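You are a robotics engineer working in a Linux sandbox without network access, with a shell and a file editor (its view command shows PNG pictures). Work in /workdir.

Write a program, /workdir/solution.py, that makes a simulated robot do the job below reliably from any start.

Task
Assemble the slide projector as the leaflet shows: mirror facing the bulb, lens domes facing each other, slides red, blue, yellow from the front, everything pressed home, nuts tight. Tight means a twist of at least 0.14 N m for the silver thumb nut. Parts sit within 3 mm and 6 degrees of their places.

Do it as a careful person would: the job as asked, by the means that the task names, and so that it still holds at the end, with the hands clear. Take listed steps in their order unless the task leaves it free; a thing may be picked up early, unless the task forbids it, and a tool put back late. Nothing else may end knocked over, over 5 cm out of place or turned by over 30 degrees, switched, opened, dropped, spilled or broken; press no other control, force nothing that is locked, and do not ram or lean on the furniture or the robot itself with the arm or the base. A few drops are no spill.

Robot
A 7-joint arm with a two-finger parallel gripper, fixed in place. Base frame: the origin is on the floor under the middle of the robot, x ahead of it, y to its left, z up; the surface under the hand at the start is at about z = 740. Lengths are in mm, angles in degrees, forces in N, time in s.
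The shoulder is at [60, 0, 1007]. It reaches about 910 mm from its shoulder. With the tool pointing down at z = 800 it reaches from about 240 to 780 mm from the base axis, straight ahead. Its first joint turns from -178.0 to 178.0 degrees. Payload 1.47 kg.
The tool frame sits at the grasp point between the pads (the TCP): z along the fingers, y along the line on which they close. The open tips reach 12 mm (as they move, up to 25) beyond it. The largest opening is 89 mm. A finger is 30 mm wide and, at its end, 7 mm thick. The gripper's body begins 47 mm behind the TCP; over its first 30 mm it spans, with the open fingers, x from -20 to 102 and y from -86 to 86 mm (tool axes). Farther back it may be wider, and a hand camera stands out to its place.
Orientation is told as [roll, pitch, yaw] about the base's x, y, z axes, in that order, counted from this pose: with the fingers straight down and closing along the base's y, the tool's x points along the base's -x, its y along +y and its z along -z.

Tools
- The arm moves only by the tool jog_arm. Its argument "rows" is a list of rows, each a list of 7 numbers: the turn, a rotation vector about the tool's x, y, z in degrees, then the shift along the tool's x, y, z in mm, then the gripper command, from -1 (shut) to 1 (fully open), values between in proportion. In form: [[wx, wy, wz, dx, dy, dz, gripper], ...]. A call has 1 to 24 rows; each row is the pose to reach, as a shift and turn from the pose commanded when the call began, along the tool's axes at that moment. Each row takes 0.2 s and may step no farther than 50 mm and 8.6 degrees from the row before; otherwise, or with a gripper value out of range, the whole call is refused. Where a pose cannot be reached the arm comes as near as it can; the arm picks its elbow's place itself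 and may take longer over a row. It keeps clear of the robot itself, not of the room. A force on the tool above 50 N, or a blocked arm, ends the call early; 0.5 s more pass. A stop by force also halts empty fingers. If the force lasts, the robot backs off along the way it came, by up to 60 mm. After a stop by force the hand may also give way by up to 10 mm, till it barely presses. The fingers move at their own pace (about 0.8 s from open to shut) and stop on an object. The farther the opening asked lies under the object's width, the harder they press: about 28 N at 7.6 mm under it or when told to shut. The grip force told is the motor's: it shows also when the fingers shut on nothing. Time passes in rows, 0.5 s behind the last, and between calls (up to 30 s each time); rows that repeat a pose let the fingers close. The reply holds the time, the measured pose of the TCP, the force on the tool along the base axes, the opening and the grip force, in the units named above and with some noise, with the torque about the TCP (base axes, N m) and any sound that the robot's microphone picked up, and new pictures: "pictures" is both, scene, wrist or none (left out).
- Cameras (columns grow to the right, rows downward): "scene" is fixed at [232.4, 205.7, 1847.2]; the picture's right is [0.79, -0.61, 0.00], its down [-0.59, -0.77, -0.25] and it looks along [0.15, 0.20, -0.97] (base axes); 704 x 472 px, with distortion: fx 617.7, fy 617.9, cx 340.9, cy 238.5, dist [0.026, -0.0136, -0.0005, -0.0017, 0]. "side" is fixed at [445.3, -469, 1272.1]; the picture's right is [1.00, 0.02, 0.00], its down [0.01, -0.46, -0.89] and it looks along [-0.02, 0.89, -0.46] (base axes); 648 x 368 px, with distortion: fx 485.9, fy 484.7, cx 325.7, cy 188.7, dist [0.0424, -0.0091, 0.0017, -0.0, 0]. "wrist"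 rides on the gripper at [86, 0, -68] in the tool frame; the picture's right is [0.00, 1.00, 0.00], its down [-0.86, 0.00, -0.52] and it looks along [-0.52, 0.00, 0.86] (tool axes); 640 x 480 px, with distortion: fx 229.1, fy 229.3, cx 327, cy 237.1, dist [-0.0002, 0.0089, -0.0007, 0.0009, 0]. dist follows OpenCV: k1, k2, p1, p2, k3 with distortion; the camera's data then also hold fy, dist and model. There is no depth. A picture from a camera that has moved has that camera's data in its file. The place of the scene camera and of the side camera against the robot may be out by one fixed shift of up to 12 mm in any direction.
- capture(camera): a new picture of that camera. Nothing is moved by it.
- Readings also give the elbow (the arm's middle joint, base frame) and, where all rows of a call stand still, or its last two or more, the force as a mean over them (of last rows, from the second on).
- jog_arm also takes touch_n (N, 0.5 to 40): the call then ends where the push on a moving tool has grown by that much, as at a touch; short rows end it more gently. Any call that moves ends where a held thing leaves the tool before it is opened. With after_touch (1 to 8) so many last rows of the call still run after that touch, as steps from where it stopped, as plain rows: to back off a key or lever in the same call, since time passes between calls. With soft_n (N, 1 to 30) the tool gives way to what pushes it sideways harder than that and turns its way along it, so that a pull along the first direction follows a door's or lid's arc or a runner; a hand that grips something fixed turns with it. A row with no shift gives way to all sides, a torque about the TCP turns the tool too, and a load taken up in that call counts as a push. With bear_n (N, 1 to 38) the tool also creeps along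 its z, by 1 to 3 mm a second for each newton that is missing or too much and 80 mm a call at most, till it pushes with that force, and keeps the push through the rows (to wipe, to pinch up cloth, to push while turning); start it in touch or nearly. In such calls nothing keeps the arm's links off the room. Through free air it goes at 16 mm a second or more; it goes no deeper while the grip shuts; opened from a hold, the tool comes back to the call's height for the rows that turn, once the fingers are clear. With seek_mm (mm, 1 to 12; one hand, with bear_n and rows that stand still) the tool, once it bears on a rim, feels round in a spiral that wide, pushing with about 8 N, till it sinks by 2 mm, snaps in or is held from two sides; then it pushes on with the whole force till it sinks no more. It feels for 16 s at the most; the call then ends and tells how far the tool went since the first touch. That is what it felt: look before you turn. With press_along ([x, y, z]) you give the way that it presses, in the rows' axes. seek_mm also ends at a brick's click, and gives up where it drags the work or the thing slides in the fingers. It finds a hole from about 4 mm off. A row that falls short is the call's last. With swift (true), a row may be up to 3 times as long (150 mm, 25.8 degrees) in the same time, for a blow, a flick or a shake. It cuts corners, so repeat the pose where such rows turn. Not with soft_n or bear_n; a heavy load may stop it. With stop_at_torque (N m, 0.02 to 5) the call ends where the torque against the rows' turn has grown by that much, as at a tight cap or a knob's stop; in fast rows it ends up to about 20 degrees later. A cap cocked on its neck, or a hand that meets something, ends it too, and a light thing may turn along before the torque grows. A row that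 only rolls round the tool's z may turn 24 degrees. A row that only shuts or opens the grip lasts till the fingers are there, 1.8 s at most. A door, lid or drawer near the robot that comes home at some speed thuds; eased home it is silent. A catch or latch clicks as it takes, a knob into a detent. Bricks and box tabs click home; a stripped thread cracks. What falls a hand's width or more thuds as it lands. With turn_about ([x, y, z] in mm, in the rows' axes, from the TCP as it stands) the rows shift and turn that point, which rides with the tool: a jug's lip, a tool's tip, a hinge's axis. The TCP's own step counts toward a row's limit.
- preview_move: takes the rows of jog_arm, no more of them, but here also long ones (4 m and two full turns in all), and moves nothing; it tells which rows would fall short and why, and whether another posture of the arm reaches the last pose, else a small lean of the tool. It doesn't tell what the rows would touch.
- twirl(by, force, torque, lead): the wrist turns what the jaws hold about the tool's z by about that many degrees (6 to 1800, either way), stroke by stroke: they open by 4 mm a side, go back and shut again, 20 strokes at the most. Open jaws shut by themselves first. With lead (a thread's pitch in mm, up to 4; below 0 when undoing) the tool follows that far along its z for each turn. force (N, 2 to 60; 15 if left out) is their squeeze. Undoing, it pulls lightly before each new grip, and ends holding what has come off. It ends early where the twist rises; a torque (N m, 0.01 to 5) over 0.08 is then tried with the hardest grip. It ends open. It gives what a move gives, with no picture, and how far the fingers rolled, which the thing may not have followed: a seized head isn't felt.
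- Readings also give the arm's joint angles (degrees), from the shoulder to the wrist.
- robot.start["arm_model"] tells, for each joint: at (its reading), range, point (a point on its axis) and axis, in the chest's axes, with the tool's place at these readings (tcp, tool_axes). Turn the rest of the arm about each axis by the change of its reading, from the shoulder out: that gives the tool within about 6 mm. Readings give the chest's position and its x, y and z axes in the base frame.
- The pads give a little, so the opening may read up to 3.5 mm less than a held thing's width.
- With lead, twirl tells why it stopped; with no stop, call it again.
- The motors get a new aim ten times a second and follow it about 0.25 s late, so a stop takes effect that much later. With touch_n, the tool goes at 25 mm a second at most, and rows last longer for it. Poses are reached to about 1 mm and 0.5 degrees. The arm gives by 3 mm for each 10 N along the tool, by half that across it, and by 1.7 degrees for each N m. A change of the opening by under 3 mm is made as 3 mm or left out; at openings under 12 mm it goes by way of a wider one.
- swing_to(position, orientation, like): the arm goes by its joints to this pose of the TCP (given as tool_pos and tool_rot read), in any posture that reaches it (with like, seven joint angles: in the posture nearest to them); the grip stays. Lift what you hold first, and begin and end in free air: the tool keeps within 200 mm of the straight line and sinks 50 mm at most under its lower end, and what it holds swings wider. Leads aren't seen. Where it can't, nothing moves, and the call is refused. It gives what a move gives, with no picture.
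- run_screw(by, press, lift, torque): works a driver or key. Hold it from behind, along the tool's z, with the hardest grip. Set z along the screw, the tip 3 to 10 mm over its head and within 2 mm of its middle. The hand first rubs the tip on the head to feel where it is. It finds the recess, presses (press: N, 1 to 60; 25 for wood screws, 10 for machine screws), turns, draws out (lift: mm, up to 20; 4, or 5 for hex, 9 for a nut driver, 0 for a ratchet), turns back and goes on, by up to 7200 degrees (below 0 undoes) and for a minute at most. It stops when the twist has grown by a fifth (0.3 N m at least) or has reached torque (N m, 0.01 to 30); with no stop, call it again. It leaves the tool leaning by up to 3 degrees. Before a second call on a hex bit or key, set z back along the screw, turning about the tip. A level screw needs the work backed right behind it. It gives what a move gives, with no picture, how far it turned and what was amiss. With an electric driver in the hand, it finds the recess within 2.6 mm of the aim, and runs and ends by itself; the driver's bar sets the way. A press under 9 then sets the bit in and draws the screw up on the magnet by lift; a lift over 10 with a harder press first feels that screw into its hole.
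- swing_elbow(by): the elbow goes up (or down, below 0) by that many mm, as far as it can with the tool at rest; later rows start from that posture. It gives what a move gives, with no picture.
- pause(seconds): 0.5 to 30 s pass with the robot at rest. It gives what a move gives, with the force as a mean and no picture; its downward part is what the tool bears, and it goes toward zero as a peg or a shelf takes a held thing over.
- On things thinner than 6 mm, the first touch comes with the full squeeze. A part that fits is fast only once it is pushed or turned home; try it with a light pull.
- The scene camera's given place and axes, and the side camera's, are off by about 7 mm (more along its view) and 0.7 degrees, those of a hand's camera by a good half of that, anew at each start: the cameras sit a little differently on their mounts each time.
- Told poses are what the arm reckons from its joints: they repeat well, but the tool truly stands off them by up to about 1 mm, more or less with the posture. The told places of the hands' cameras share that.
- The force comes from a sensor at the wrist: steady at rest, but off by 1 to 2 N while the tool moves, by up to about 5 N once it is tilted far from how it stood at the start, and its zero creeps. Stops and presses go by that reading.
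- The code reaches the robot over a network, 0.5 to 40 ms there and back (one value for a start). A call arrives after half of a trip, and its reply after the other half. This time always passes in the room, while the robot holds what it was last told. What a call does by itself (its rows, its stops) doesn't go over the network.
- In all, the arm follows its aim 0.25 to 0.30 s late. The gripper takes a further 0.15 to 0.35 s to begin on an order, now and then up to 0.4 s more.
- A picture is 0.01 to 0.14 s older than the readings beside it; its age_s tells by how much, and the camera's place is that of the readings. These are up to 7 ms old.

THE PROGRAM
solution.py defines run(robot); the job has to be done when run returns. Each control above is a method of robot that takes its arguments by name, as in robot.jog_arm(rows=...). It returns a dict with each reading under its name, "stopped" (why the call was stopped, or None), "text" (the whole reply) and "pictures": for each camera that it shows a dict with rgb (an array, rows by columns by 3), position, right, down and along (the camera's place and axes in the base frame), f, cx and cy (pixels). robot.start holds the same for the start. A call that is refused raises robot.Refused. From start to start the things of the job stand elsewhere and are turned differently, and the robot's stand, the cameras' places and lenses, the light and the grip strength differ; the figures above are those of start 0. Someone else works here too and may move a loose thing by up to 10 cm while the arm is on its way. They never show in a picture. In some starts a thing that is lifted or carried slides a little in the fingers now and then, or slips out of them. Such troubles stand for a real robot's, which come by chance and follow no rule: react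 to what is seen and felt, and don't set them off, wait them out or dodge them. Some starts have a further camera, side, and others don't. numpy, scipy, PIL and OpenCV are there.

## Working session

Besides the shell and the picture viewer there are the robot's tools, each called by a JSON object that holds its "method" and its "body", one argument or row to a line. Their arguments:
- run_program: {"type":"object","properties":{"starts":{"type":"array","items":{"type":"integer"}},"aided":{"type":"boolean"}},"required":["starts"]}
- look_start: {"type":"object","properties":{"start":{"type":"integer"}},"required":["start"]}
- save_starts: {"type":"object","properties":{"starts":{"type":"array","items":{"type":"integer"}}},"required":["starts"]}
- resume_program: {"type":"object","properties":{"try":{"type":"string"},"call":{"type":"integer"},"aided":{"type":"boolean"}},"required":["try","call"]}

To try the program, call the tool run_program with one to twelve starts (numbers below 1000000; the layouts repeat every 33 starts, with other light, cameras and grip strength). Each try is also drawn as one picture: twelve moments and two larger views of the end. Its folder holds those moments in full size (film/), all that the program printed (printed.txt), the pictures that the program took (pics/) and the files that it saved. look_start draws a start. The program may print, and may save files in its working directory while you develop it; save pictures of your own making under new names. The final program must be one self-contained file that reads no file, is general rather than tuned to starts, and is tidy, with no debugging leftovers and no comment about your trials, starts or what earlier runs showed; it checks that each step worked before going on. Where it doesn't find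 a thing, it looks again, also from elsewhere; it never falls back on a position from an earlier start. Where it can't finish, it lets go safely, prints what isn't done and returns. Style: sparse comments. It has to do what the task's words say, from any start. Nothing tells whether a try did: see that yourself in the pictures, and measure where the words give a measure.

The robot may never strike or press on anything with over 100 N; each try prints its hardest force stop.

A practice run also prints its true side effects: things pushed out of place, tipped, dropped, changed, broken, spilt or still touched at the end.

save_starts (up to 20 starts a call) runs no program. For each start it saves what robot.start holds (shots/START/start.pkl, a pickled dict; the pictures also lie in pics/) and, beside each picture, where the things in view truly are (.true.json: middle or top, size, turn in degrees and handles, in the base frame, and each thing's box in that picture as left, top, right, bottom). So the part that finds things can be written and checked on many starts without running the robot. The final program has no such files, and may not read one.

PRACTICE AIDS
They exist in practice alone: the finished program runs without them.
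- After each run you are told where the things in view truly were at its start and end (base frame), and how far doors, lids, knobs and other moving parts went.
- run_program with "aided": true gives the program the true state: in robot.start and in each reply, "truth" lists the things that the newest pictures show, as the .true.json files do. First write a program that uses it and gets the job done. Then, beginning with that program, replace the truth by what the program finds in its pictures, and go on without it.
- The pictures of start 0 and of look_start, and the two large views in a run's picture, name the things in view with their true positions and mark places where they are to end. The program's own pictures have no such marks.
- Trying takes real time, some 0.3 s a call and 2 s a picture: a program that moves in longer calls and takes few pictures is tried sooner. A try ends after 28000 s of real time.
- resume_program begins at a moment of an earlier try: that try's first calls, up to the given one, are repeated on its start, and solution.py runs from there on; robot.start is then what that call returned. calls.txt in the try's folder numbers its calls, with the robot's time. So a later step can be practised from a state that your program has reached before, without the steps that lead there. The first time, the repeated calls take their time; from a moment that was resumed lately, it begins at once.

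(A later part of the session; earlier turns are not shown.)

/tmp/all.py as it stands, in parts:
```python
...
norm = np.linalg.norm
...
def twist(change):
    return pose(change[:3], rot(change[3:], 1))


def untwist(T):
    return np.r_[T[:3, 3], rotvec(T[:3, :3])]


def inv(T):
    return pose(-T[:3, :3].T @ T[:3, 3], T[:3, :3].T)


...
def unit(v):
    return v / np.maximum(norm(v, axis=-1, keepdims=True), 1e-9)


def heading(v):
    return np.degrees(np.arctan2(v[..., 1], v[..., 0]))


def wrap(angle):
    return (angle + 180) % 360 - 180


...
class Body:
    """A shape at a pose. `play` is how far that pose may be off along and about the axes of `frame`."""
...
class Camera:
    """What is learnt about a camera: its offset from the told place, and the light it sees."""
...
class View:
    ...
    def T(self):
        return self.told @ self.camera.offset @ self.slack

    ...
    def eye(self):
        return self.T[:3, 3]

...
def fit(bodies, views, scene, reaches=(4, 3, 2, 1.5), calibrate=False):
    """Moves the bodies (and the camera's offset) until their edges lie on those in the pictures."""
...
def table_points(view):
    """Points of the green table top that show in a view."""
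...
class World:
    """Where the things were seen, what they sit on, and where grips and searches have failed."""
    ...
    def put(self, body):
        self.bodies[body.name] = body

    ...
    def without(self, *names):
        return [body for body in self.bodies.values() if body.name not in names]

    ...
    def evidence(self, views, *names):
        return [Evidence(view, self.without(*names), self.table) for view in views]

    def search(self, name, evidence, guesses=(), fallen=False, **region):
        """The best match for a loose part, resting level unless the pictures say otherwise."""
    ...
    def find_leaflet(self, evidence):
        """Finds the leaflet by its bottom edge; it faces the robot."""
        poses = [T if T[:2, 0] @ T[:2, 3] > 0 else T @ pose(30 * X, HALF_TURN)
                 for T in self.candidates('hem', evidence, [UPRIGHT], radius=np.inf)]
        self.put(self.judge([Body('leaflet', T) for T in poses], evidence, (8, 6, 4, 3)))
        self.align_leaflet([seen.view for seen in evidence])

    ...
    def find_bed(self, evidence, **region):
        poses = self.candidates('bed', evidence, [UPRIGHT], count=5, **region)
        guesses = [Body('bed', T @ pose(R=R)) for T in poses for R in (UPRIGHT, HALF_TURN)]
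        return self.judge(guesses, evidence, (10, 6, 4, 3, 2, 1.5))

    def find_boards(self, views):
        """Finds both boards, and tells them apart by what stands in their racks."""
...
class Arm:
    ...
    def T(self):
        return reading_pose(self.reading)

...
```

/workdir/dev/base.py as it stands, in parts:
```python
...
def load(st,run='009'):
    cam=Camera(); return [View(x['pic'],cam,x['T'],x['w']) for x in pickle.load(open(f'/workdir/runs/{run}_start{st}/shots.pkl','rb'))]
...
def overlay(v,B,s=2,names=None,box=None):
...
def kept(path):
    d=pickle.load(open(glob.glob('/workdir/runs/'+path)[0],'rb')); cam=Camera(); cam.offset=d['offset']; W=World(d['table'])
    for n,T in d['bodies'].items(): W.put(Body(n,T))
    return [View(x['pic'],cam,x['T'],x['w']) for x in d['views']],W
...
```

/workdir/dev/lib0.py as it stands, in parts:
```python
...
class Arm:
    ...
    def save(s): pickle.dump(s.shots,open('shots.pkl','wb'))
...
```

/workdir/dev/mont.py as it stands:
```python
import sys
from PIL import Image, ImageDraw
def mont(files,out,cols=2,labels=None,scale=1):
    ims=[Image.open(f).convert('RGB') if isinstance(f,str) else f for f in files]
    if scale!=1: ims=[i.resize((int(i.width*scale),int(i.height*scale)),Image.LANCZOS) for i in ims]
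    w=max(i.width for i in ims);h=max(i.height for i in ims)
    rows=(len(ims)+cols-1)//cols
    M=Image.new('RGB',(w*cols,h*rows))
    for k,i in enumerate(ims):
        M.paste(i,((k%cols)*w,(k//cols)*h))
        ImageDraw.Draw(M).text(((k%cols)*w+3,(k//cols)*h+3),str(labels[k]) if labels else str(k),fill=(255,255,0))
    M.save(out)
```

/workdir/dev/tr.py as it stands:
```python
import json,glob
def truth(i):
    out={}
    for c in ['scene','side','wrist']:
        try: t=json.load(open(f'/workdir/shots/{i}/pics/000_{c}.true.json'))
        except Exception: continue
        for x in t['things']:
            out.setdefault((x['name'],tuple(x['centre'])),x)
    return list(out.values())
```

```bash
cd /workdir; cat src/c_view.py; cat > /tmp/v160.py <<'E'
exec(open('/workdir/dev/base.py').read())
V,W=kept('036_start160/k001_survey.pkl')
print(len(V), W.table.round())
ims=[overlay(v,W.without(),1) for v in V[:4]]
im=Image.new('RGB',(1280,960))
for i,x in enumerate(ims): im.paste(x,((i%2)*640,(i//2)*480))
im.save('/tmp/v160.png')
E
python3 /tmp/v160.py
```

```text
# ---------------------------------------------------------------- pictures

FLAT = (30, 30, 0.2, 0.1, 0.1, 20)
RACKED = (2, 2, 0.3, 1, 1, 2)
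STILL = (8, 8, 0.3, 0.8, 0.8, 6)
LOOSE = (30, 30, 4, 6, 6, 20)


def tip_length(width):
    """How far the finger tips reach beyond the TCP at an opening."""
    return np.sqrt(55 ** 2 - (width / 2 - 9) ** 2) - 30


def finger_solids(width):
    h, tip, solids = width / 2, tip_length(width), []
    for s in (-1, 1):
        solids += [solid('black', 15, (s * h, s * (h + 7)), (tip - 39, tip)),
                   solid('black', 8, (s * (h + 7), s * (h + 13)), (tip - 39, tip - 7)),
                   solid('black', 15, (s * h, s * (h + 17)), (tip - 70, tip - 39)),
                   solid('black', 10, (s * (h + 10), s * (h + 30)), (tip - 70, tip - 48)),
                   solid('black', 10, (s * (h + 10), s * (h + 42)), (tip - 88, tip - 60))]
    return solids


@lru_cache(None)
def hand_shape(width):
    return Shape(finger_solids(width) + [
        solid('black', 25, 52, (-90, -47)), solid('black', 38, 52, (-190, -90)), solid('black', 55, 55, (-320, -190)),
        solid('black', (-57, -25), 22, (-120, -78)), solid('black', (68, 106), 18, (-92, -50)),
        solid('black', (35, 75), 18, (-125, -76))], 30)


class Body:
    """A shape at a pose. `play` is how far that pose may be off along and about the axes of `frame`."""

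    def __init__(self, name, T, play=FLAT, frame=None, shape=None):
        self.name, self.T, self.play = name, T, np.array(play, float)
        self.shape = shape or shape_of(name)
        self.frame = pose(self.middle) if frame is None else frame
        self.guess, self.change = T, np.zeros(6)

    @property
    def middle(self):
        return apply(self.T, self.shape.middle)

    def nudge(self, change):
        self.change = self.change + change
        self.T = self.frame @ twist(self.change) @ inv(self.frame) @ self.guess


def to_lab(rgb):
    lab = cv2.cvtColor(np.clip(rgb / 255, 0, 1).astype(np.float32).reshape(-1, 1, 3), cv2.COLOR_RGB2Lab)
    return lab.reshape(rgb.shape) * np.float32([1, 1.3, 1.3])


def sample(image, uv):
    flat = uv.reshape(-1, 2)
    padded = np.zeros((len(flat) // 256 + 1, 256, 2), np.float32)
    padded.reshape(-1, 2)[:len(flat)] = flat
    values = cv2.remap(image, padded, None, cv2.INTER_LINEAR, borderMode=cv2.BORDER_REPLICATE)
    return values.reshape(-1, *image.shape[2:])[:len(flat)].reshape(uv.shape[:-1] + image.shape[2:])


class Camera:
    """What is learnt about a camera: its offset from the told place, and the light it sees."""

    def __init__(self):
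        self.offset, self.light = np.eye(4), np.ones(3)


class View:
    def __init__(self, picture, camera, tool=None, width=0):
        self.rgb, self.camera, self.tool, self.width = picture['rgb'], camera, tool, width
        self.picture = picture  # DEV
        axes = np.array([picture['right'], picture['down'], picture['along']]).T
        self.told = pose(picture['position'], orthonormal(axes))
        self.slack = np.eye(4)
        self.focal = np.array([picture['f'], picture.get('fy', picture['f'])])
        self.centre = np.array([picture['cx'], picture['cy']])
        self.dist = np.array(picture.get('dist', np.zeros(5)), float)

    @property
    def T(self):
        return self.told @ self.camera.offset @ self.slack

    @property
    def eye(self):
        return self.T[:3, 3]

    @cached_property
    def lab(self):
        return cv2.GaussianBlur(to_lab(self.rgb), (0, 0), 0.6)

    def project(self, points):
        local = apply(inv(self.T), points)
        depth = np.maximum(local[..., 2], 1)
        x, y = np.clip(local[..., 0] / depth, -3, 3), np.clip(local[..., 1] / depth, -3, 3)
        k1, k2, p1, p2 = self.dist[:4]
        r2 = x * x + y * y
        scale = 1 + r2 * (k1 + r2 * k2) + 2 * (p1 * y + p2 * x)
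        return np.stack([x * scale + p2 * r2, y * scale + p1 * r2], -1) * self.focal + self.centre, depth

    def rays(self, uv):
        flat = ((np.asarray(uv, float) - self.centre) / self.focal).reshape(-1, 1, 2)
        xy = cv2.undistortPoints(flat, np.eye(3), self.dist)[:, 0]
        return np.c_[xy, np.ones(len(xy))] @ self.T[:3, :3].T

    def on_plane(self, uv, z):
        rays = self.rays(uv)
        return self.eye + rays * ((z - self.eye[2]) / np.minimum(rays[:, 2], -1e-3))[:, None]

    @cached_property
    def clear(self):
        """1 where the picture is not covered by the hand."""
        h, w = self.rgb.shape[:2]
        mask = np.zeros((h, w), np.uint8)
        if self.tool is not None:
            for centre, half, *_ in finger_solids(self.width):
                uv = self.project(apply(self.tool, centre + CUBE * half))[0]
                cv2.fillConvexPoly(mask, cv2.convexHull(np.int32(np.round(uv))), 1)
            mask = cv2.dilate(mask, np.ones((7, 7), np.uint8))
            mask[int(0.79 * h):] = 1
        mask[:4] = mask[-4:] = mask[:, :4] = mask[:, -4:] = 1
        return np.float32(1 - mask)

    def shows(self, body):
        return sample(self.clear, self.project(apply(body.T, body.shape.patches[0][:60]))[0]).mean() > 0.25

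    def trace(self, targets, bodies, floor=TABLE_Z):
        """Casts rays at the targets: share of the way to the first hit, its material and shade."""
        rays = targets - self.eye
        t = np.where(rays[:, 2] < 0, (floor - 0.5 - self.eye[2]) / np.minimum(rays[:, 2], -1e-6), 1e6)
        material, up = np.full(len(rays), MATERIAL['table']), np.ones(len(rays))
        directions = unit(rays)
        for body in bodies:
            to_body = body.middle - self.eye
            along = directions @ to_body
            near = np.flatnonzero(to_body @ to_body - along * np.abs(along) < body.shape.reach ** 2)
            if len(near):
                hit, m, normal = body.shape.cast(apply(inv(body.T), self.eye), rays[near] @ body.T[:3, :3])
                first = hit < t[near]
                i = near[first]
                t[i], material[i], up[i] = hit[first], m[first], normal[first] @ body.T[2, :3]
        return t, material, 0.68 + 0.32 * np.clip(up, -0.5, 1)


class Outline:
    """The edges of a body that show in a view, with the colours due on either side."""

    def __init__(self, body, view, others):
        self.body, self.view = body, view
        P, tangent, out = body.shape.edges(apply(inv(body.T), view.eye))
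        R, scene = body.T[:3, :3], [body] + [b for b in others if b.name != body.name]
        world = apply(body.T, P)
        uv, depth = view.project(world)
        across = np.cross(tangent @ R.T, unit(world - view.eye))
        keep = np.flatnonzero((sample(view.clear, uv) > 0.99) & (depth > 25) & (norm(across, axis=1) > 0.2))
        keep = keep[view.trace(world[keep] + 0.05 * out[keep] @ R.T, scene, TABLE_Z - 4)[0] > 1 - 1.0 / depth[keep]]
        self.points, self.tangent = P[keep], tangent[keep]
        step = unit(across[keep]) * (depth[keep] / view.focal[0])[:, None]
        self.sides, colours = [], []
        for side in (-1, 1):
            _, material, shade = view.trace(world[keep] + side * 1.2 * step, scene)
            self.sides.append(material)
            colours.append(COLOURS[material] * shade[:, None])
        self.step = step @ R
        self.change = to_lab(colours[1]) - to_lab(colours[0]) if len(keep) else np.zeros((0, 3))

    def locate(self):
        """Image places of the edge points, and the normals there."""
        view, T = self.view, self.body.T
        uv, _ = view.project(apply(T, self.points))
        along = unit(view.project(apply(T, self.points + 0.3 * self.tangent))[0] - uv)
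        normal = along[:, ::-1] * (1, -1)
        side = ((view.project(apply(T, self.points + self.step))[0] - uv) * normal).sum(1)
        return uv, normal * np.where(side < 0, -1, 1)[:, None]

    def slopes(self, normal):
        """How the edge points move along their normals with the camera, the body and the view."""
        view, frame = self.view, self.body.frame
        world = apply(self.body.T, self.points)
        local = apply(inv(view.T), world)
        across = normal * view.focal / local[:, 2:]
        by_point = np.c_[across, -(across * local[:, :2]).sum(1) / local[:, 2]]
        by_camera = -np.c_[by_point, np.radians(np.cross(local, by_point))]
        by_point = by_point @ view.T[:3, :3].T @ frame[:3, :3]
        by_turn = np.radians(np.cross(apply(inv(frame), world) - self.body.change[:3], by_point))
        return np.c_[by_camera, by_point, by_turn, by_camera]

    def measure(self, reach):
        """For each edge point: normal, distance in pixels to the picture's edge, and weight."""
        uv, normal = self.locate()
        offsets = np.arange(-reach - 1.5, reach + 1.6, 0.5)
        line = uv[:, None] + offsets[:, None] * normal[:, None]
        aside = normal[:, None, ::-1] * (1, -1)
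        profile = sum(sample(self.view.lab, line + k * aside) for k in (-1, 0, 1)) / 3
        slope = profile[:, 2:] - profile[:, :-2]
        size = norm(slope, axis=2)
        signed = np.einsum('nkc,nc->nk', slope, unit(self.change))
        distinct = (self.sides[0] != self.sides[1]) & (norm(self.change, axis=1) > 8)
        response = np.where(distinct[:, None], size * np.clip(0.4 + signed / (size + 1e-6), 0, 1), 0.7 * size)
        mid, before, after = response[:, 1:-1], response[:, :-2], response[:, 2:]
        peaks = np.sqrt(mid) * ((mid >= before) & (mid > after)) * np.exp(-(offsets[2:-2] / reach) ** 2)
        n, k = np.arange(len(uv)), peaks.argmax(1)
        curve = np.minimum(before[n, k] + after[n, k] - 2 * mid[n, k], -1e-6)
        miss = offsets[2:-2][k] + np.clip(0.25 * (before[n, k] - after[n, k]) / curve, -0.25, 0.25)
        strength = mid[n, k] * (peaks[n, k] > 0)
        return normal, miss, strength ** 2 / (strength ** 2 + 9)


10 [[1041.  183.]
 [1037.  192.]
 [1032.  201.]
 [1028.  210.]
 [1024.  220.]
 [1019.  229.]
 [1015.  238.]
 [1010.  247.]
 [1006.  256.]
 [1001.  265.]
 [ 997.  274.]
 [ 992.  284.]
 [ 987.  293.]
 [ 983.  302.]
 [ 978.  311.]
 [ 974.  320.]
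 [ 969.  330.]
 [ 964.  339.]
 [ 960.  348.]
 [ 955.  357.]
 [ 950.  366.]
 [ 945.  376.]
 [ 941.  385.]
 [ 936.  394.]
 [ 931.  403.]
 [ 926.  413.]
 [ 922.  422.]
 [ 917.  431.]
 [ 912.  440.]
 [ 907.  449.]
 [ 902.  459.]
 [ 898.  468.]
 [ 893.  477.]
 [ 888.  486.]
 [ 883.  495.]
 [ 878.  505.]
 [ 873.  514.]
 [ 868.  523.]
 [ 863.  532.]
 [ 595.  914.]
 [ 205. 1031.]
 [ -37. 1043.]
 [ -45. 1039.]
 [ -54. 1035.]
 [ -63. 1031.]
 [ -72. 1027.]
 [ -81. 1023.]
 [ -89. 1019.]
 [ -98. 1015.]
 [-107. 1011.]
 [-116. 1006.]
 [-125. 1002.]
 [-134.  998.]
 [-143.  994.]
 [-152.  989.]
 [-161.  985.]
 [-170.  981.]
 [-180.  976.]
 [-189.  972.]
 [-198.  967.]
 [-207.  963.]
 [-216.  958.]
 [-225.  954.]
 [-234.  949.]
 [-244.  944.]
 [-253.  940.]
 [-262.  935.]
 [-271.  930.]
 [-280.  926.]
 [-290.  921.]
 [-299.  916.]
 [-308.  912.]
 [-317.  907.]
 [-326.  902.]
 [-336.  897.]
 [-345.  893.]
 [-354.  888.]
 [-363.  883.]
 [-373.  878.]
 [-382.  873.]
 [-391.  869.]
 [-400.  864.]
 [-409.  859.]
 [-419.  854.]
 [-428.  849.]
 [-437.  844.]
 [-446.  839.]
 [-455.  834.]
 [-464.  829.]
 [-474.  825.]
 [-483.  820.]
 [-492.  815.]
 [-501.  810.]
 [-510.  805.]
 [-519.  800.]
 [-528.  795.]
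 [-537.  790.]
 [-546.  785.]
 [-555.  780.]
 [-564.  775.]
 [-573.  770.]
 [-582.  765.]
 [-591.  760.]
 [-600.  755.]
 [-609.  750.]
 [-618.  745.]
 [-626.  740.]
 [-635.  735.]
 [-644.  730.]
 [-652.  725.]
 [-661.  720.]
 [-670.  715.]
 [-678.  710.]
 [-687.  705.]
 [-695.  700.]
 [-704.  695.]
 [-712.  690.]
 [-720.  685.]
 [-728.  680.]
 [-737.  675.]
 [-745.  670.]
 [-753.  665.]
 [-761.  660.]
 [-769.  655.]
 [-775.  627.]
 [-741.  423.]
 [-736.  414.]
 [-534.   78.]
 [-529.   71.]
 [-524.   64.]
 [-519.   58.]
 [-514.   51.]
 [-509.   44.]
 [-504.   38.]
 [-499.   31.]
 [-494.   25.]
 [-489.   19.]
 [-485.   12.]
 [-480.    6.]
 [-475.   -0.]
 [-470.   -6.]
 [-465.  -12.]
 [-460.  -18.]
 [ 670. -173.]
 [ 678. -169.]
 [ 831.  -24.]]
```

View /tmp/v160.png

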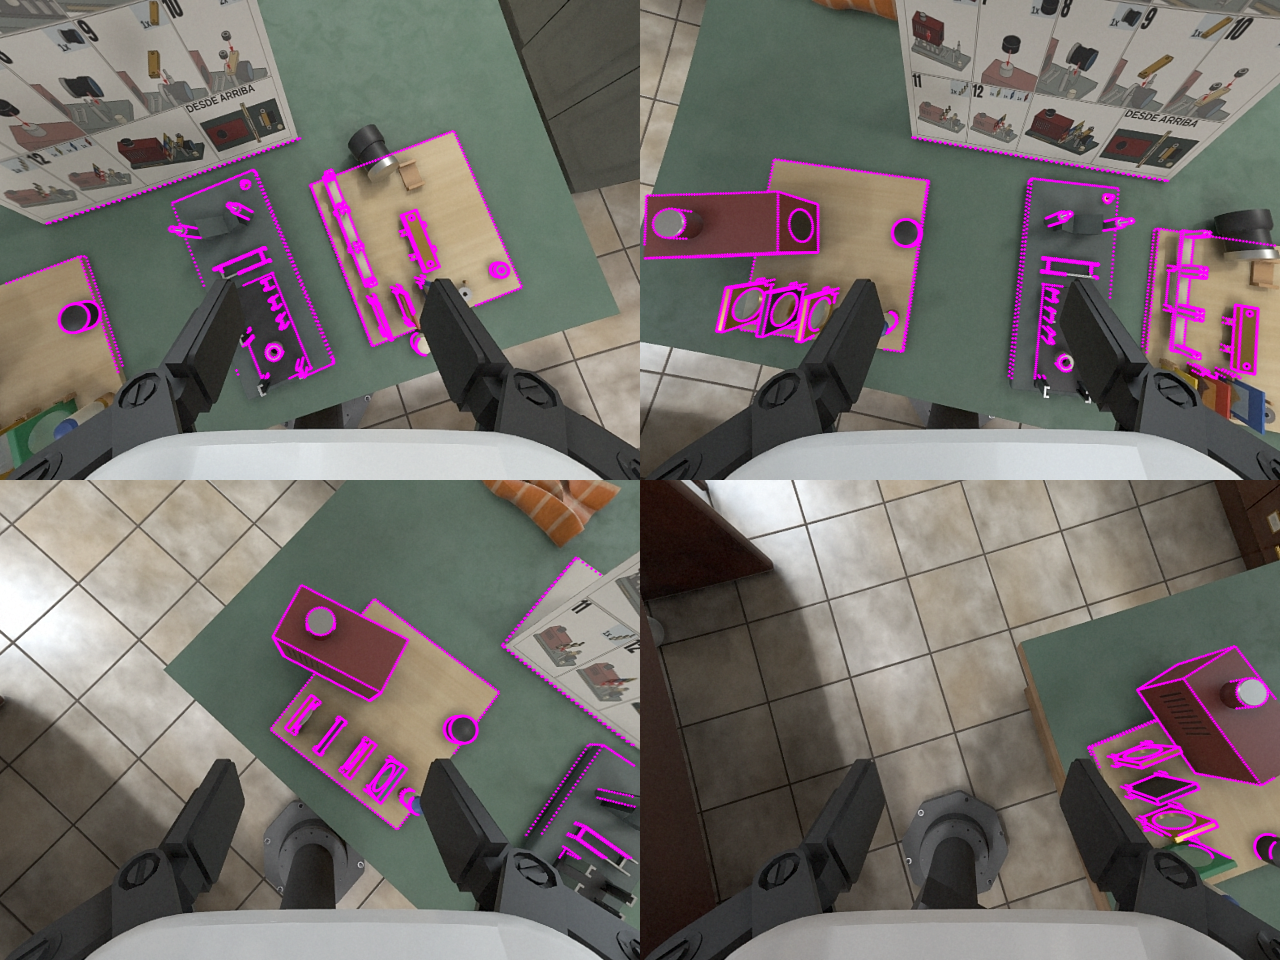

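```bash
cd /workdir; ls runs/036_start160/pics | head -30; cat runs/036_start160/pics/$(ls runs/036_start160/pics | grep json | sed -n 4p); head -12 runs/036_start160/calls.txt | cut -c1-200; grep -c "fixtures" runs/03[3-6]*/log.txt | grep -v ":1$"; ls dev
```

```text
000_scene.json
000_scene.png
000_side.json
000_side.png
000_wrist.json
000_wrist.png
005_wrist.json
005_wrist.png
007_wrist.json
007_wrist.png
010_wrist.json
010_wrist.png
013_wrist.json
013_wrist.png
015_wrist.json
015_wrist.png
018_wrist.json
018_wrist.png
022_wrist.json
022_wrist.png
024_wrist.json
024_wrist.png
027_wrist.json
027_wrist.png
031_wrist.json
031_wrist.png
033_wrist.json
033_wrist.png
036_wrist.json
036_wrist.png
{"position": [471.5, 355.0, 1112.0], "right": [0.658, -0.753, 0.0069], "down": [-0.7509, -0.6569, -0.068], "along": [0.0558, 0.0395, -0.9976], "f": 229.1, "cx": 327.0, "cy": 237.1, "fy": 229.3, "dist": [-0.0002, 0.0089, -0.0007, 0.0009, 0], "model": "radial", "age_s": 0.014}1 1.0 s jog_arm
2 5.2 s jog_arm
3 6.5 s jog_arm
4 7.3 s jog_arm
5 9.8 s jog_arm
6 10.6 s jog_arm
7 13.0 s jog_arm
8 13.7 s jog_arm
9 30.1 s jog_arm
10 30.9 s jog_arm
11 34.1 s jog_arm
12 34.8 s jog_arm
runs/033_start116/log.txt:2
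runs/034_start140/log.txt:2
runs/035_start151/log.txt:0
runs/036_start152/log.txt:2
runs/036_start157/log.txt:2
runs/036_start159/log.txt:2
runs/036_start160/log.txt:2
runs/036_start164/log.txt:2
ba.py
base.py
build.py
chk.py
dbg.py
dim.pkl
dimfit.py
drop.py
ed.py
facing.py
fallen.py
final.py
geo.py
hard.py
he0.npy
inh.py
inh2.py
ins.py
kin.py
lg.sh
lib0.py
m0.py
map.py
models_p.py
mont.py
off.py
off.sh
off2.py
off3.py
p1.py
plantest.py
pr.py
shovetest.py
show.py
sl2.py
sl3.py
sl4.py
sl5.py
slide.py
t_survey.py
tr.py
v.py
view.py
vz.py
x1.py
```

```bash
cd /workdir; cat dev/tr.py; cat > /tmp/r.py <<'E'
exec(open('/workdir/dev/base.py').read())
r=[]
for st in range(33):
    try: t=truth(st)
    except Exception as e: print(st,e); continue
    r+= [(round(norm(np.array(x['centre'])[:2])),st,x['name']) for x in t if x['centre'][2]>700]
print(sorted(r)[:10]); 
E
python3 /tmp/r.py; grep -h "found " runs/03[3-6]*/log.txt | awk '{print}' | python3 -c "
import sys,re
rows=[]
for l in sys.stdin:
    m=re.search(r'found ([a-z 12]+) \[\s*([-\d.]+)\s+([-\d.]+)',l)
    if m: rows.append((float(m[3]),float(m[2]),m[1]))
print(sorted(rows)[:25],len(rows))"
```

```text
import json,glob
def truth(i):
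    out={}
    for c in ['scene','side','wrist']:
        try: t=json.load(open(f'/workdir/shots/{i}/pics/000_{c}.true.json'))
        except Exception: continue
        for x in t['things']:
            out.setdefault((x['name'],tuple(x['centre'])),x)
    return list(out.values())
[(409, 6, 'green heat filter'), (412, 18, 'projector bulb'), (420, 25, 'projector bulb'), (429, 16, 'yellow glass slide'), (434, 6, 'condenser lens'), (436, 32, 'yellow glass slide'), (437, 18, 'green heat filter'), (440, 4, 'yellow glass slide'), (440, 25, 'green heat filter'), (447, 16, 'red glass slide')]
[(0.04, 1.7, 'barrel'), (0.3, 1.13, 'barrel'), (0.31, 1.14, 'barrel'), (0.31, 1.34, 'nut 2'), (0.34, 0.74, 'knob'), (0.35, 0.74, 'knob'), (0.36, 1.09, 'carrier'), (0.36, 1.35, 'bulb'), (0.36, 1.35, 'bulb'), (0.37, 0.71, 'knob'), (0.37, 1.01, 'barrel'), (0.37, 1.09, 'carrier'), (0.38, 0.8, 'barrel'), (0.39, 1.04, 'carrier'), (0.39, 1.27, 'barrel'), (0.4, 0.7, 'barrel'), (0.4, 1.01, 'carrier'), (0.41, 0.93, 'carrier'), (0.41, 0.98, 'barrel'), (0.42, 0.72, 'knob'), (0.42, 0.73, 'knob'), (0.42, 0.84, 'barrel'), (0.42, 1.08, 'carrier'), (0.43, 0.53, 'barrel'), (0.43, 0.75, 'barrel')] 272
```

```bash
cd /workdir; for r in 033_start116 034_start140 036_start152 036_start157 036_start159 036_start160 036_start164; do echo $r; grep fixtures runs/$r/log.txt | cut -c1-150; done; cat dev/t_survey.py; cat dev/off.py; ls runs | wc -l; df -h /workdir | tail -1
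```

```text
033_start116
[21] fixtures {'leaflet': 0.41, 'optics board': 0.49, 'slides board': 0.5, 'bed': 0.09, 'house': 0.57, 'mirror': 0.5, 'lens 1': 0.53, 'lens 2': 0.5, '
[42] fixtures {'leaflet': 0.42, 'optics board': 0.5, 'slides board': 0.49, 'bed': 0.39, 'house': 0.61, 'mirror': 0.52, 'lens 1': 0.58, 'lens 2': 0.47,
034_start140
[21] fixtures {'leaflet': 0.09, 'optics board': 0.23, 'slides board': 0.26, 'bed': 0.23, 'house': 0.15, 'mirror': 0.28, 'lens 1': 0.28, 'lens 2': 0.26
[42] fixtures {'leaflet': 0.41, 'optics board': 0.51, 'slides board': 0.57, 'bed': 0.47, 'house': 0.66, 'mirror': 0.61, 'lens 1': 0.62, 'lens 2': 0.52
036_start152
[21] fixtures {'leaflet': 0.14, 'optics board': 0.3, 'slides board': 0.27, 'bed': 0.25, 'house': 0.29, 'mirror': 0.4, 'lens 1': 0.4, 'lens 2': 0.31, '
[42] fixtures {'leaflet': 0.25, 'optics board': 0.53, 'slides board': 0.53, 'bed': 0.51, 'house': 0.64, 'mirror': 0.56, 'lens 1': 0.61, 'lens 2': 0.59
036_start157
[21] fixtures {'leaflet': 0.31, 'optics board': 0.24, 'slides board': 0.23, 'bed': 0.19, 'house': 0.3, 'mirror': 0.29, 'lens 1': 0.19, 'lens 2': 0.22,
[42] fixtures {'leaflet': 0.36, 'optics board': 0.5, 'slides board': 0.54, 'bed': 0.42, 'house': 0.63, 'mirror': 0.52, 'lens 1': 0.57, 'lens 2': 0.52,
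036_start159
[21] fixtures {'leaflet': 0.4, 'optics board': 0.54, 'slides board': 0.54, 'bed': 0.11, 'house': 0.67, 'mirror': 0.68, 'lens 1': 0.67, 'lens 2': 0.51,
[42] fixtures {'leaflet': 0.43, 'optics board': 0.54, 'slides board': 0.56, 'bed': 0.49, 'house': 0.67, 'mirror': 0.57, 'lens 1': 0.6, 'lens 2': 0.61,
036_start160
[21] fixtures {'leaflet': 0.46, 'optics board': 0.59, 'slides board': 0.56, 'bed': 0.12, 'house': 0.72, 'mirror': 0.65, 'lens 1': 0.6, 'lens 2': 0.54,
[42] fixtures {'leaflet': 0.5, 'optics board': 0.59, 'slides board': 0.57, 'bed': 0.58, 'house': 0.75, 'mirror': 0.64, 'lens 1': 0.68, 'lens 2': 0.61,
036_start164
[21] fixtures {'leaflet': 0.38, 'optics board': 0.45, 'slides board': 0.49, 'bed': 0.09, 'house': 0.64, 'mirror': 0.61, 'lens 1': 0.54, 'lens 2': 0.46
[42] fixtures {'leaflet': 0.38, 'optics board': 0.47, 'slides board': 0.5, 'bed': 0.38, 'house': 0.57, 'mirror': 0.44, 'lens 1': 0.5, 'lens 2': 0.52, 
import pickle
def table_colour(rgb):
    px=cv2.blur(rgb,(5,5))[::4,::4].reshape(-1,3).astype(float)
    green=px[:,1]/(px[:,0]+px[:,2]+30)
    return np.median(px[green>np.quantile(green,0.85)],0)
def run(robot):
    arm=Arm(robot); kin=arm.kin; shots=[]
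    sc=View(robot.start['pictures']['scene'],Camera())
    c=table_colour(sc.rgb); px=cv2.blur(sc.rgb,(5,5)).astype(float)
    m=norm(unit(px)-unit(c),axis=2)<0.04
    uv=np.argwhere(m)[::20,::-1]; pts=sc.on_plane(uv,740); pts=pts[norm(pts[:,:2]-kin.shoulder[:2],axis=1)<900]
    az=kin.bearing(np.median(pts,0))
    def go(T,tag):
        q=kin.solve(T)
        if q is None: print(tag,'no ik'); return
        q0=arm.joints; n=int(np.abs(q-q0).max()/3)+2
        dense=[kin.forward(q0+(q-q0)*k/n)[0] for k in range(1,n+1)]
        path=[]; last=arm.T
        for k,P in enumerate(dense[:-1]):
            N=dense[k+1]
            if norm(N[:3,3]-last[:3,3])>45 or norm(rotvec(N[:3,:3]@last[:3,:3].T))>8: path.append(P); last=P
        st=arm.follow(path+[T,T],pictures='wrist')
        st and print(tag,st)
        shots.append(dict(tag=tag,pic=arm.reading['pictures']['wrist'],T=arm.T,w=arm.width))
    def at(a,r,z,tilt,spin):
        return pose(kin.shoulder*[1,1,0]+r*rot(Z,a)@X+z*Z,rot(Z,a)@rot(Y,-tilt)@rot(Z,spin)@DOWN)
    go(at(az-14,580,970,0,90),'C')
    for k,d in enumerate((-32,0,32)): go(at(az+d,560,1000,35,180),f'A{k}')
    go(at(az+14,580,970,0,-90),'B')
    pickle.dump(shots,open('shots.pkl','wb'))
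exec(open('/workdir/dev/base.py').read())
for st in map(int,sys.argv[1:]):
    V=load(st); W=World(None); t=time.time()
    W.table=cv2.convexHull(np.float32(np.concatenate([table_points(v) for v in V[1:4]])[:,:2]))[:,0]
    W.put(W.find_leaflet(W.evidence(V)))
    W.find_boards(V); ev=W.evidence(V)
    W.put(W.find_bed(ev))
    fit(W.without('leaflet'),V,W.without(),(6,4,3,2),True)
    W.find_racked(ev)
    fit(W.without('leaflet'),V,W.without(),(4,3,2,1.5),True)
    t1=time.time()
    for n in ('house','barrel','carrier','cowl','bulb','knob','nut 1','nut 2'):
        W.put(W.search(n,W.evidence(V,n)))
    o=[f'{st} t={t1-t:.0f}+{time.time()-t1:.0f} {untwist(V[0].camera.offset)}']
    for b in W.without():
        e=err(b,st); a=agreement(b,V,W.without())
        bad=a<0.45 or (len(e)>4 and norm(e[:3])>(3.5 if 'lens' in b.name else 2.5) and b.name!='nut 2')
        if bad and (a>0 or len(e)==4): o.append(f"   {b.name} a={a:.2f} {np.array(getattr(b,'scores',[0]))[0]:.1f} {e}")
    print('\n'.join(o),flush=True)
    pickle.dump(({b.name:b.T for b in W.without()},W.table,V[0].camera.offset),open(f'/tmp/w{st}.pkl','wb'))

122
/dev/vda        252G   12G   70G  14% /
```

```bash
cd /workdir; cat > dev/sv.py <<'E'
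exec(open('/workdir/dev/base.py').read())
def first_views(run,n=9,skip=0):
    V,W=kept(run+'/k001_survey.pkl'); rel=inv(V[0].told)@V[0].tool; cam=Camera(); out=[]
    for f in sorted(glob.glob(f'/workdir/runs/{run}/pics/*_wrist.png'))[1+skip:1+skip+n]:
        p=json.load(open(f[:-3]+'json')); p['rgb']=np.array(Image.open(f).convert('RGB'))
        v=View(p,cam,None,88.8); v.tool=v.told@rel; out.append(v)
    return out,W,V[0].camera.offset
def diff(w,W,names=None):
    return {b.name.split()[0]:np.r_[(b.T-W[b.name].T)[:2,3],wrap(heading(b.T[:3,0])-heading(W[b.name].T[:3,0]))].round().astype(int).tolist() for b in w.without() if not names or b.name in names}
E
cat > /tmp/s1.py <<'E'
exec(open('/workdir/dev/sv.py').read())
for run in sys.argv[1:]:
    V,W,off=first_views(run); views=V[:3]; t=time.time()
    table = cv2.convexHull(np.float32(np.concatenate([table_points(view) for view in views])[:, :2]))[:, 0]
    world=World(table)
    world.find_leaflet(world.evidence(views)); world.find_boards(views)
    world.put(world.find_bed(world.evidence(views))); world.put(world.search('house', world.evidence(views)))
    print(run,untwist(off),diff(world,W),round(time.time()-t))
    ims=[overlay(v,world.without(),1) for v in views]
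    im=Image.new('RGB',(1920,400))
    for i,x in enumerate(ims): im.paste(x,(i*640,0))
    im.save(f'/tmp/s1_{run}.png')
    fit(world.without('leaflet'), V, world.without(), (8, 6, 4, 3), calibrate=True)
    print('    ',untwist(V[0].camera.offset),diff(world,W),flush=True)
E
(python3 /tmp/s1.py 033_start116 034_start140 036_start152 036_start157 > /tmp/o1 2>&1 & python3 /tmp/s1.py 036_start159 036_start160 036_start164 > /tmp/o2 2>&1; wait); cat /tmp/o1 /tmp/o2
```

```text
033_start116 [ 6.06 -3.41 -3.78  0.   -0.43 -0.44] {'leaflet': [-5, -3, 0], 'optics': [-3, -2, 0], 'slides': [-6, 1, 0], 'bed': [-27, -23, 0], 'house': [-2, -1, 0]} 15
     [ 4.67 -2.1  -3.29 -0.01 -0.46 -0.08] {'leaflet': [-5, -3, 0], 'optics': [-1, 0, 0], 'slides': [-3, 0, 0], 'bed': [-25, -24, 0], 'house': [0, -1, 0]}
034_start140 [-3.24 -6.86 -6.88  0.53  0.34 -0.14] {'leaflet': [-8, -14, 0], 'optics': [-2, -9, 0], 'slides': [-10, -6, -1], 'bed': [-7, -8, 0], 'house': [0, -11, 0]} 14
     [-3.89  2.53 -4.06  0.96  0.38 -0.23] {'leaflet': [-8, -14, 0], 'optics': [-2, -8, 0], 'slides': [-6, -3, 0], 'bed': [-5, -5, 0], 'house': [-2, -5, 0]}
036_start152 [ 0.56  7.05  0.4  -0.52  0.05 -0.26] {'leaflet': [5, 9, 0], 'optics': [3, 11, 0], 'slides': [9, 4, 0], 'bed': [6, 8, 0], 'house': [5, 12, 0]} 14
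     [-1.31  0.04 -0.96 -0.61  0.01 -0.18] {'leaflet': [5, 9, 0], 'optics': [1, 6, 0], 'slides': [4, 4, 0], 'bed': [3, 6, 0], 'house': [1, 7, 0]}
036_start157 [-0.4  -9.21 -3.17  0.1  -0.18 -0.23] {'leaflet': [-4, -9, 0], 'optics': [-1, -10, 0], 'slides': [-9, -5, 0], 'bed': [-5, -7, 0], 'house': [-1, -11, 0]} 11
     [-0.41 -4.83 -0.37 -0.32 -0.12 -0.25] {'leaflet': [-4, -9, 0], 'optics': [0, -9, 0], 'slides': [-5, -3, 0], 'bed': [-3, -6, 0], 'house': [-3, -7, 0]}
036_start159 [ 0.93 -0.48  0.63 -0.25 -0.24 -0.03] {'leaflet': [0, 3, 0], 'optics': [1, 1, 0], 'slides': [1, 0, 0], 'bed': [-10, -11, 0], 'house': [1, 2, 0]} 14
     [ 0.84 -0.22  0.58 -0.22 -0.23 -0.11] {'leaflet': [0, 3, 0], 'optics': [0, 0, 0], 'slides': [0, 0, 0], 'bed': [-12, -12, 0], 'house': [0, 0, 0]}
036_start160 [-2.29  2.97  2.32 -0.17  0.24  0.12] {'leaflet': [0, 7, 0], 'optics': [1, 4, 0], 'slides': [4, 3, 0], 'bed': [-34, -44, 0], 'house': [0, 4, 0]} 14
     [-1.78  2.95  1.97 -0.11  0.23  0.02] {'leaflet': [0, 7, 0], 'optics': [0, 0, 0], 'slides': [1, 1, 0], 'bed': [-35, -43, 0], 'house': [0, 0, 0]}
036_start164 [-1.84  3.43 -2.47 -0.01  0.12  0.11] {'leaflet': [0, 3, 0], 'optics': [1, 3, 0], 'slides': [4, 1, 0], 'bed': [3, 3, 0], 'house': [1, 3, 0]} 14
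     [-2.    3.24 -2.41 -0.02  0.15  0.1 ] {'leaflet': [0, 3, 0], 'optics': [0, 0, 0], 'slides': [0, 0, 0], 'bed': [0, 0, 0], 'house': [0, 0, 0]}
```

```bash
cd /workdir; cat > /tmp/s2.py <<'E'
exec(open('/workdir/dev/sv.py').read())
# stage 1 with the camera's true offset forced to a large value; cached
runs=sorted(os.path.basename(r) for r in glob.glob('/workdir/runs/03[346]_*'))
k=int(sys.argv[1])
for i,run in enumerate(runs):
    if i%2!=k: continue
    V,W,off=first_views(run); rng=np.random.default_rng(i)
    want=twist(np.r_[unit(rng.normal(size=3)*(1,1,.6))*rng.uniform(10,15),rng.normal(size=3)*0.45])
    for v in V: v.told=v.told@off@inv(want)
    views=V[:3]
    table = cv2.convexHull(np.float32(np.concatenate([table_points(view) for view in views])[:, :2]))[:, 0]
    world=World(table)
    world.find_leaflet(world.evidence(views)); world.find_boards(views)
    world.put(world.find_bed(world.evidence(views))); world.put(world.search('house', world.evidence(views)))
    print(run,untwist(want),diff(world,W),flush=True)
    pickle.dump(dict(want=want,table=world.table,bodies={b.name:(b.T,b.play) for b in world.without()}),open(f'/tmp/st1_{run}.pkl','wb'))
E
export OMP_NUM_THREADS=1 OPENBLAS_NUM_THREADS=1; (python3 /tmp/s2.py 0 > /tmp/o1 2>&1 & python3 /tmp/s2.py 1 > /tmp/o2 2>&1; wait); cat /tmp/o1 /tmp/o2 | sort | tr -d "'" | cut -c5-
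```

```text
start110 [ 2.98 -3.13  9.11 -0.24  0.16  0.59] {leaflet: [4, 3, 0], optics: [-10, 1, 0], slides: [2, 1, 1], bed: [-5, 3, 0], house: [-8, -2, 1]}
start111 [ 5.58 13.27  3.2   0.41  0.2  -0.24] {leaflet: [4, 19, 0], optics: [-2, 13, 0], slides: [5, 9, 0], bed: [4, 11, 0], house: [-2, 16, 0]}
start112 [ 3.25 -8.98 -4.26  0.81  0.51 -0.15] {leaflet: [-17, -4, -1], optics: [-13, -8, 0], slides: [-14, 2, 0], bed: [-13, -5, 0], house: [-13, -7, 0]}
start113 [  8.03 -10.06   0.99  -0.2   -0.1   -0.91] {leaflet: [2, -2, -1], optics: [-9, -1, 0], slides: [-8, 3, -1], bed: [-11, -6, -1], house: [-7, -8, -1]}
start114 [-5.63 -1.51  8.62 -0.74 -0.   -0.28] {leaflet: [16, -3, 0], optics: [4, 2, 0], slides: [8, -6, -1], bed: [6, -1, 0], house: [7, 2, 0]}
start115 [-5.89 -9.73 -1.09  0.51  0.05 -0.25] {leaflet: [0, -17, 0], optics: [-1, -13, 0], slides: [-9, -10, -1], bed: [-6, -11, -1], house: [2, -13, 0]}
start116 [ 4.86  8.2  -7.07 -0.57 -0.06  0.46] {leaflet: [4, 7, 1], optics: [2, 8, 1], slides: [9, 11, 0], bed: [4, 12, 1], house: [-1, 17, 0]}
start117 [ 0.04  9.75 -5.37 -0.2  -0.45  0.03] {leaflet: [6, 8, 0], optics: [8, 7, 0], slides: [12, 2, 0], bed: [9, 8, 0], house: [8, 9, 0]}
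start121 [-10.36  -7.96  -4.87  -1.04  -0.09  -0.43] {leaflet: [7, -10, -1], optics: [8, -5, 0], slides: [3, -11, -1], bed: [5, -9, 0], house: [11, -4, 0]}
start122 [ -8.57   2.59 -10.61   0.51  -0.2    0.19] {leaflet: [-1, -7, 0], optics: [6, -7, 0], slides: [2, -4, 0], bed: [10, -6, 0], house: [9, -2, 0]}
start132 [-8.46 -5.56 -3.6  -0.11  0.06  0.38] {leaflet: [-4, -8, 0], optics: [4, -8, 0], slides: [0, -7, 0], bed: [1, -8, 0], house: [1, -12, 0]}
start133 [ 0.22  8.92  4.82 -0.13 -0.24  0.26] {leaflet: [6, 10, 0], optics: [3, 8, 0], slides: [10, 3, 0], bed: [6, 7, 0], house: [1, 10, 0]}
start134 [-0.07 10.03  4.26  0.73 -0.54 -0.28] {leaflet: [5, 0, 0], optics: [6, 3, 0], slides: [6, -3, 0], bed: [8, 1, -1], house: [7, 4, -1]}
start135 [ 5.7  -9.6   1.79  0.59  0.17  0.82] {leaflet: [-16, -5, 1], optics: [-15, -10, 1], slides: [-13, -1, 1], bed: [-15, -5, 1], house: [-11, -11, -179]}
start136 [ 6.51 -9.17 -8.84 -0.16  0.56  0.01] {leaflet: [-11, 5, 0], optics: [-10, -4, 0], slides: [-16, 8, 0], bed: [-11, 3, 1], house: [-12, -4, 0]}
start137 [-8.89 -5.82  1.47  0.24  0.36 -0.65] {leaflet: [1, -11, -1], optics: [3, -8, -1], slides: [-4, -11, -1], bed: [0, -9, -1], house: [6, -9, -1]}
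start138 [-6.54  6.93  6.86  0.82 -0.17  0.24] {leaflet: [8, 1, 0], optics: [3, -1, 0], slides: [9, -7, -1], bed: [-81, -134, -180], house: [6, -1, 0]}
start139 [10.9   3.35 -3.21 -0.85  0.01 -0.36] {leaflet: [-2, 19, -1], optics: [-4, 11, 0], slides: [4, 12, 0], bed: [2, 13, 0], house: [0, 17, -1]}
start140 [-3.53 -9.22  3.3   0.91  0.42 -0.16] {leaflet: [-9, -11, 0], optics: [-4, -16, 0], slides: [-13, -8, 0], bed: [-10, -10, 0], house: [-2, -15, 0]}
start141 [-3.5   9.4   2.36  0.3  -0.65  0.27] {leaflet: [4, 11, 1], optics: [7, 5, 0], slides: [13, -2, 0], bed: [10, 2, 0], house: [6, 9, 180]}
start142 [-3.   10.05  7.    0.19 -0.22 -0.41] {leaflet: [10, 7, 0], optics: [8, 6, 0], slides: [10, -4, 0], bed: [10, 3, 0], house: [9, 7, 0]}
start151 [ 1.99  8.36 -5.93 -0.02 -0.36 -0.36] {leaflet: [6, 0, 0], optics: [6, 7, -1], slides: [7, 3, 0], bed: [4, 6, 0], house: [5, 11, 0]}
start151 [-9.25 -7.97 -5.17  0.65 -0.72  0.42] {leaflet: [-6, -17, 1], optics: [8, -17, 1], slides: [-5, -16, 0], bed: [-10, -22, -1], house: [2, -22, 3]}
start152 [ 9.82  3.86 -0.62  0.19 -0.96  0.41] {leaflet: [0, 7, 1], optics: [-4, 4, 0], slides: [3, 3, 0], bed: [0, 4, 0], house: [-3, 4, 0]}
start153 [10.86  2.76 -5.61 -0.15 -0.1   0.27] {leaflet: [-8, 9, 0], optics: [-7, 4, 0], slides: [-4, 11, 0], bed: [-5, 8, 0], house: [-9, 8, 0]}
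start156 [ 8.8  -0.12 -7.92  0.01  0.42  0.47] {leaflet: [-15, 8, 0], optics: [-13, 3, 0], slides: [-8, 12, 0], bed: [-9, 5, 1], house: [-14, 3, 1]}
start157 [ -7.16 -11.23   2.58   0.6   -0.19  -0.03] {leaflet: [-3, -17, 0], optics: [2, -17, 0], slides: [-10, -12, 0], bed: [-5, -17, 0], house: [-1, -19, 0]}
start158 [ 9.19  5.69  4.24  0.39 -0.08 -0.09] {leaflet: [-5, 7, 0], optics: [-8, 8, 0], slides: [-1, 8, 0], bed: [-6, 7, 0], house: [-8, 6, 0]}
start159 [-10.04   1.09  -1.15   0.13   0.42  -0.  ] {leaflet: [3, -4, 0], optics: [5, -3, 0], slides: [4, -5, 0], bed: [5, -3, 0], house: [6, -2, 0]}
start160 [-10.9    1.39  -2.76   0.03  -0.1    0.13] {leaflet: [9, 0, 0], optics: [10, -2, 0], slides: [8, -2, 0], bed: [10, -5, 0], house: [10, 3, 0]}
start161 [11.12  5.25 -4.11 -0.13  1.06 -0.42] {leaflet: [7, 20, -1], optics: [-16, 10, 0], slides: [0, 18, 0], bed: [-3, 18, 0], house: [-15, 10, 0]}
start162 [-8.16  5.45  7.52  0.35  0.11  0.35] {leaflet: [5, -2, 0], optics: [1, -1, 1], slides: [10, -7, 0], bed: [4, -6, 1], house: [6, -2, 0]}
start163 [ 8.95  7.4  -0.15 -0.29 -0.82  0.76] {leaflet: [3, 16, 1], optics: [0, 8, 1], slides: [9, 6, 1], bed: [5, 7, 1], house: [-2, 10, 0]}
start164 [ 5.8  -8.19  5.14 -0.71  0.45 -0.04] {leaflet: [3, 2, 0], optics: [-7, 0, 0], slides: [-7, 4, -1], bed: [-10, -1, 1], house: [-9, 0, -1]}
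```

```bash
cd /workdir; cat >> dev/sv.py <<'E'
RUNS=sorted(os.path.basename(r) for r in glob.glob('/workdir/runs/03[346]_*'))
def stage1(run):
    V,W,off=first_views(run); d=pickle.load(open(f'/tmp/st1_{run}.pkl','rb'))
    for v in V: v.told=v.told@off@inv(d['want'])
    def fresh():
        V[0].camera.offset=np.eye(4)
        for v in V: v.slack=np.eye(4)
        return World(d['table'],[Body(n,T,p) for n,(T,p) in d['bodies'].items()])
    return V,W,d['want'],fresh
E
cat > /tmp/s3.py <<'E'
exec(open('/workdir/dev/sv.py').read())
k=int(sys.argv[1])
for run in RUNS[k::2]:
    V,W,want,fresh=stage1(run); o=[]
    for which,reaches in (('all',(8,6,4,3,4,3,2,1.5)),('boards',(24,20,16,12,8,6,4,3)),('all',(24,20,16,12,8,6,4,3)),('boards',(16,16,12,12,8,6,4,3))):
        w=fresh(); t=time.time()
        fit(w.boards if which=='boards' else w.without('leaflet'),V,w.without(),reaches,calibrate=True)
        e=untwist(inv(want)@V[0].camera.offset); o.append(f'{norm(e[:3]):4.1f}/{norm(e[3:]):.1f}')
    print(run,*o,round(time.time()-t,1),flush=True)
E
export OMP_NUM_THREADS=1 OPENBLAS_NUM_THREADS=1; (python3 /tmp/s3.py 0 > /tmp/o1 2>&1 & python3 /tmp/s3.py 1 > /tmp/o2 2>&1; wait); cat /tmp/o1 /tmp/o2 | sort | tr -d "'" | cut -c10-
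```

```text
110  0.7/0.0  0.6/0.1  0.6/0.0  0.6/0.1 0.3
111 14.0/1.1  0.6/0.1  0.3/0.1  0.5/0.1 0.3
112 10.6/0.2  0.3/0.0  0.3/0.1  0.3/0.0 0.3
113  6.1/0.3  0.4/0.0  0.3/0.0  0.4/0.0 0.3
114  0.6/0.0  0.6/0.0  0.6/0.0  0.6/0.0 0.3
115 15.3/0.8  0.3/0.0  0.1/0.0  0.6/0.1 0.3
116 10.3/0.7  0.3/0.0  0.4/0.1  0.3/0.0 0.3
117  7.1/0.3  0.5/0.1  0.2/0.0  0.5/0.1 0.3
121  8.0/0.9  0.5/0.1  0.3/0.0  0.5/0.1 0.3
122  8.8/0.8  0.6/0.1  0.2/0.0  0.6/0.1 0.3
132  1.1/0.1  0.6/0.0  0.3/0.0  0.6/0.0 0.3
133  7.7/0.5  0.5/0.0  0.3/0.0  0.5/0.0 0.3
134  1.2/0.1  0.5/0.1  0.4/0.0  0.5/0.1 0.3
135 11.0/0.6  0.5/0.1  0.5/0.0  0.9/0.1 0.3
136  9.8/1.4  0.3/0.0  0.1/0.0  0.3/0.0 0.3
137  4.1/0.2  0.6/0.0  0.5/0.0  0.6/0.0 0.4
138  4.8/0.3  0.2/0.0  0.4/0.0  0.2/0.0 0.3
139  8.7/0.4  0.2/0.0  0.3/0.0  0.2/0.0 0.3
140 12.6/0.4  0.5/0.1  0.6/0.1  0.6/0.1 0.3
141  6.7/0.2  0.3/0.0  0.4/0.1  0.3/0.0 0.3
142  7.7/0.2  0.6/0.1  0.5/0.0  0.6/0.0 0.3
151  0.6/0.0  0.7/0.1  0.5/0.0  0.7/0.1 0.3
151 15.3/0.2  2.8/0.1  6.8/0.7  3.8/0.2 0.4
152  0.2/0.1  0.2/0.0  0.2/0.1  0.2/0.1 0.3
153  7.7/0.8  0.8/0.0  0.7/0.0  0.8/0.0 0.3
156  8.2/0.9  0.6/0.0  0.5/0.1  0.6/0.0 0.3
157 13.3/0.4  0.5/0.0  0.2/0.0  2.5/0.2 0.3
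158  5.2/0.4  0.4/0.0  0.3/0.0  0.4/0.0 0.3
159  0.2/0.0  0.4/0.1  0.2/0.0  0.4/0.1 0.3
160  8.8/0.4  0.4/0.1  0.3/0.1  0.4/0.1 0.3
161 12.9/0.5  0.5/0.1  1.0/0.1  3.0/0.1 0.3
162  0.4/0.0  0.4/0.0  0.1/0.0  0.4/0.0 0.3
163  4.6/0.1  0.5/0.1  0.3/0.0  0.5/0.1 0.3
164  2.6/0.2  0.6/0.1  0.2/0.0  0.6/0.1 0.3
```

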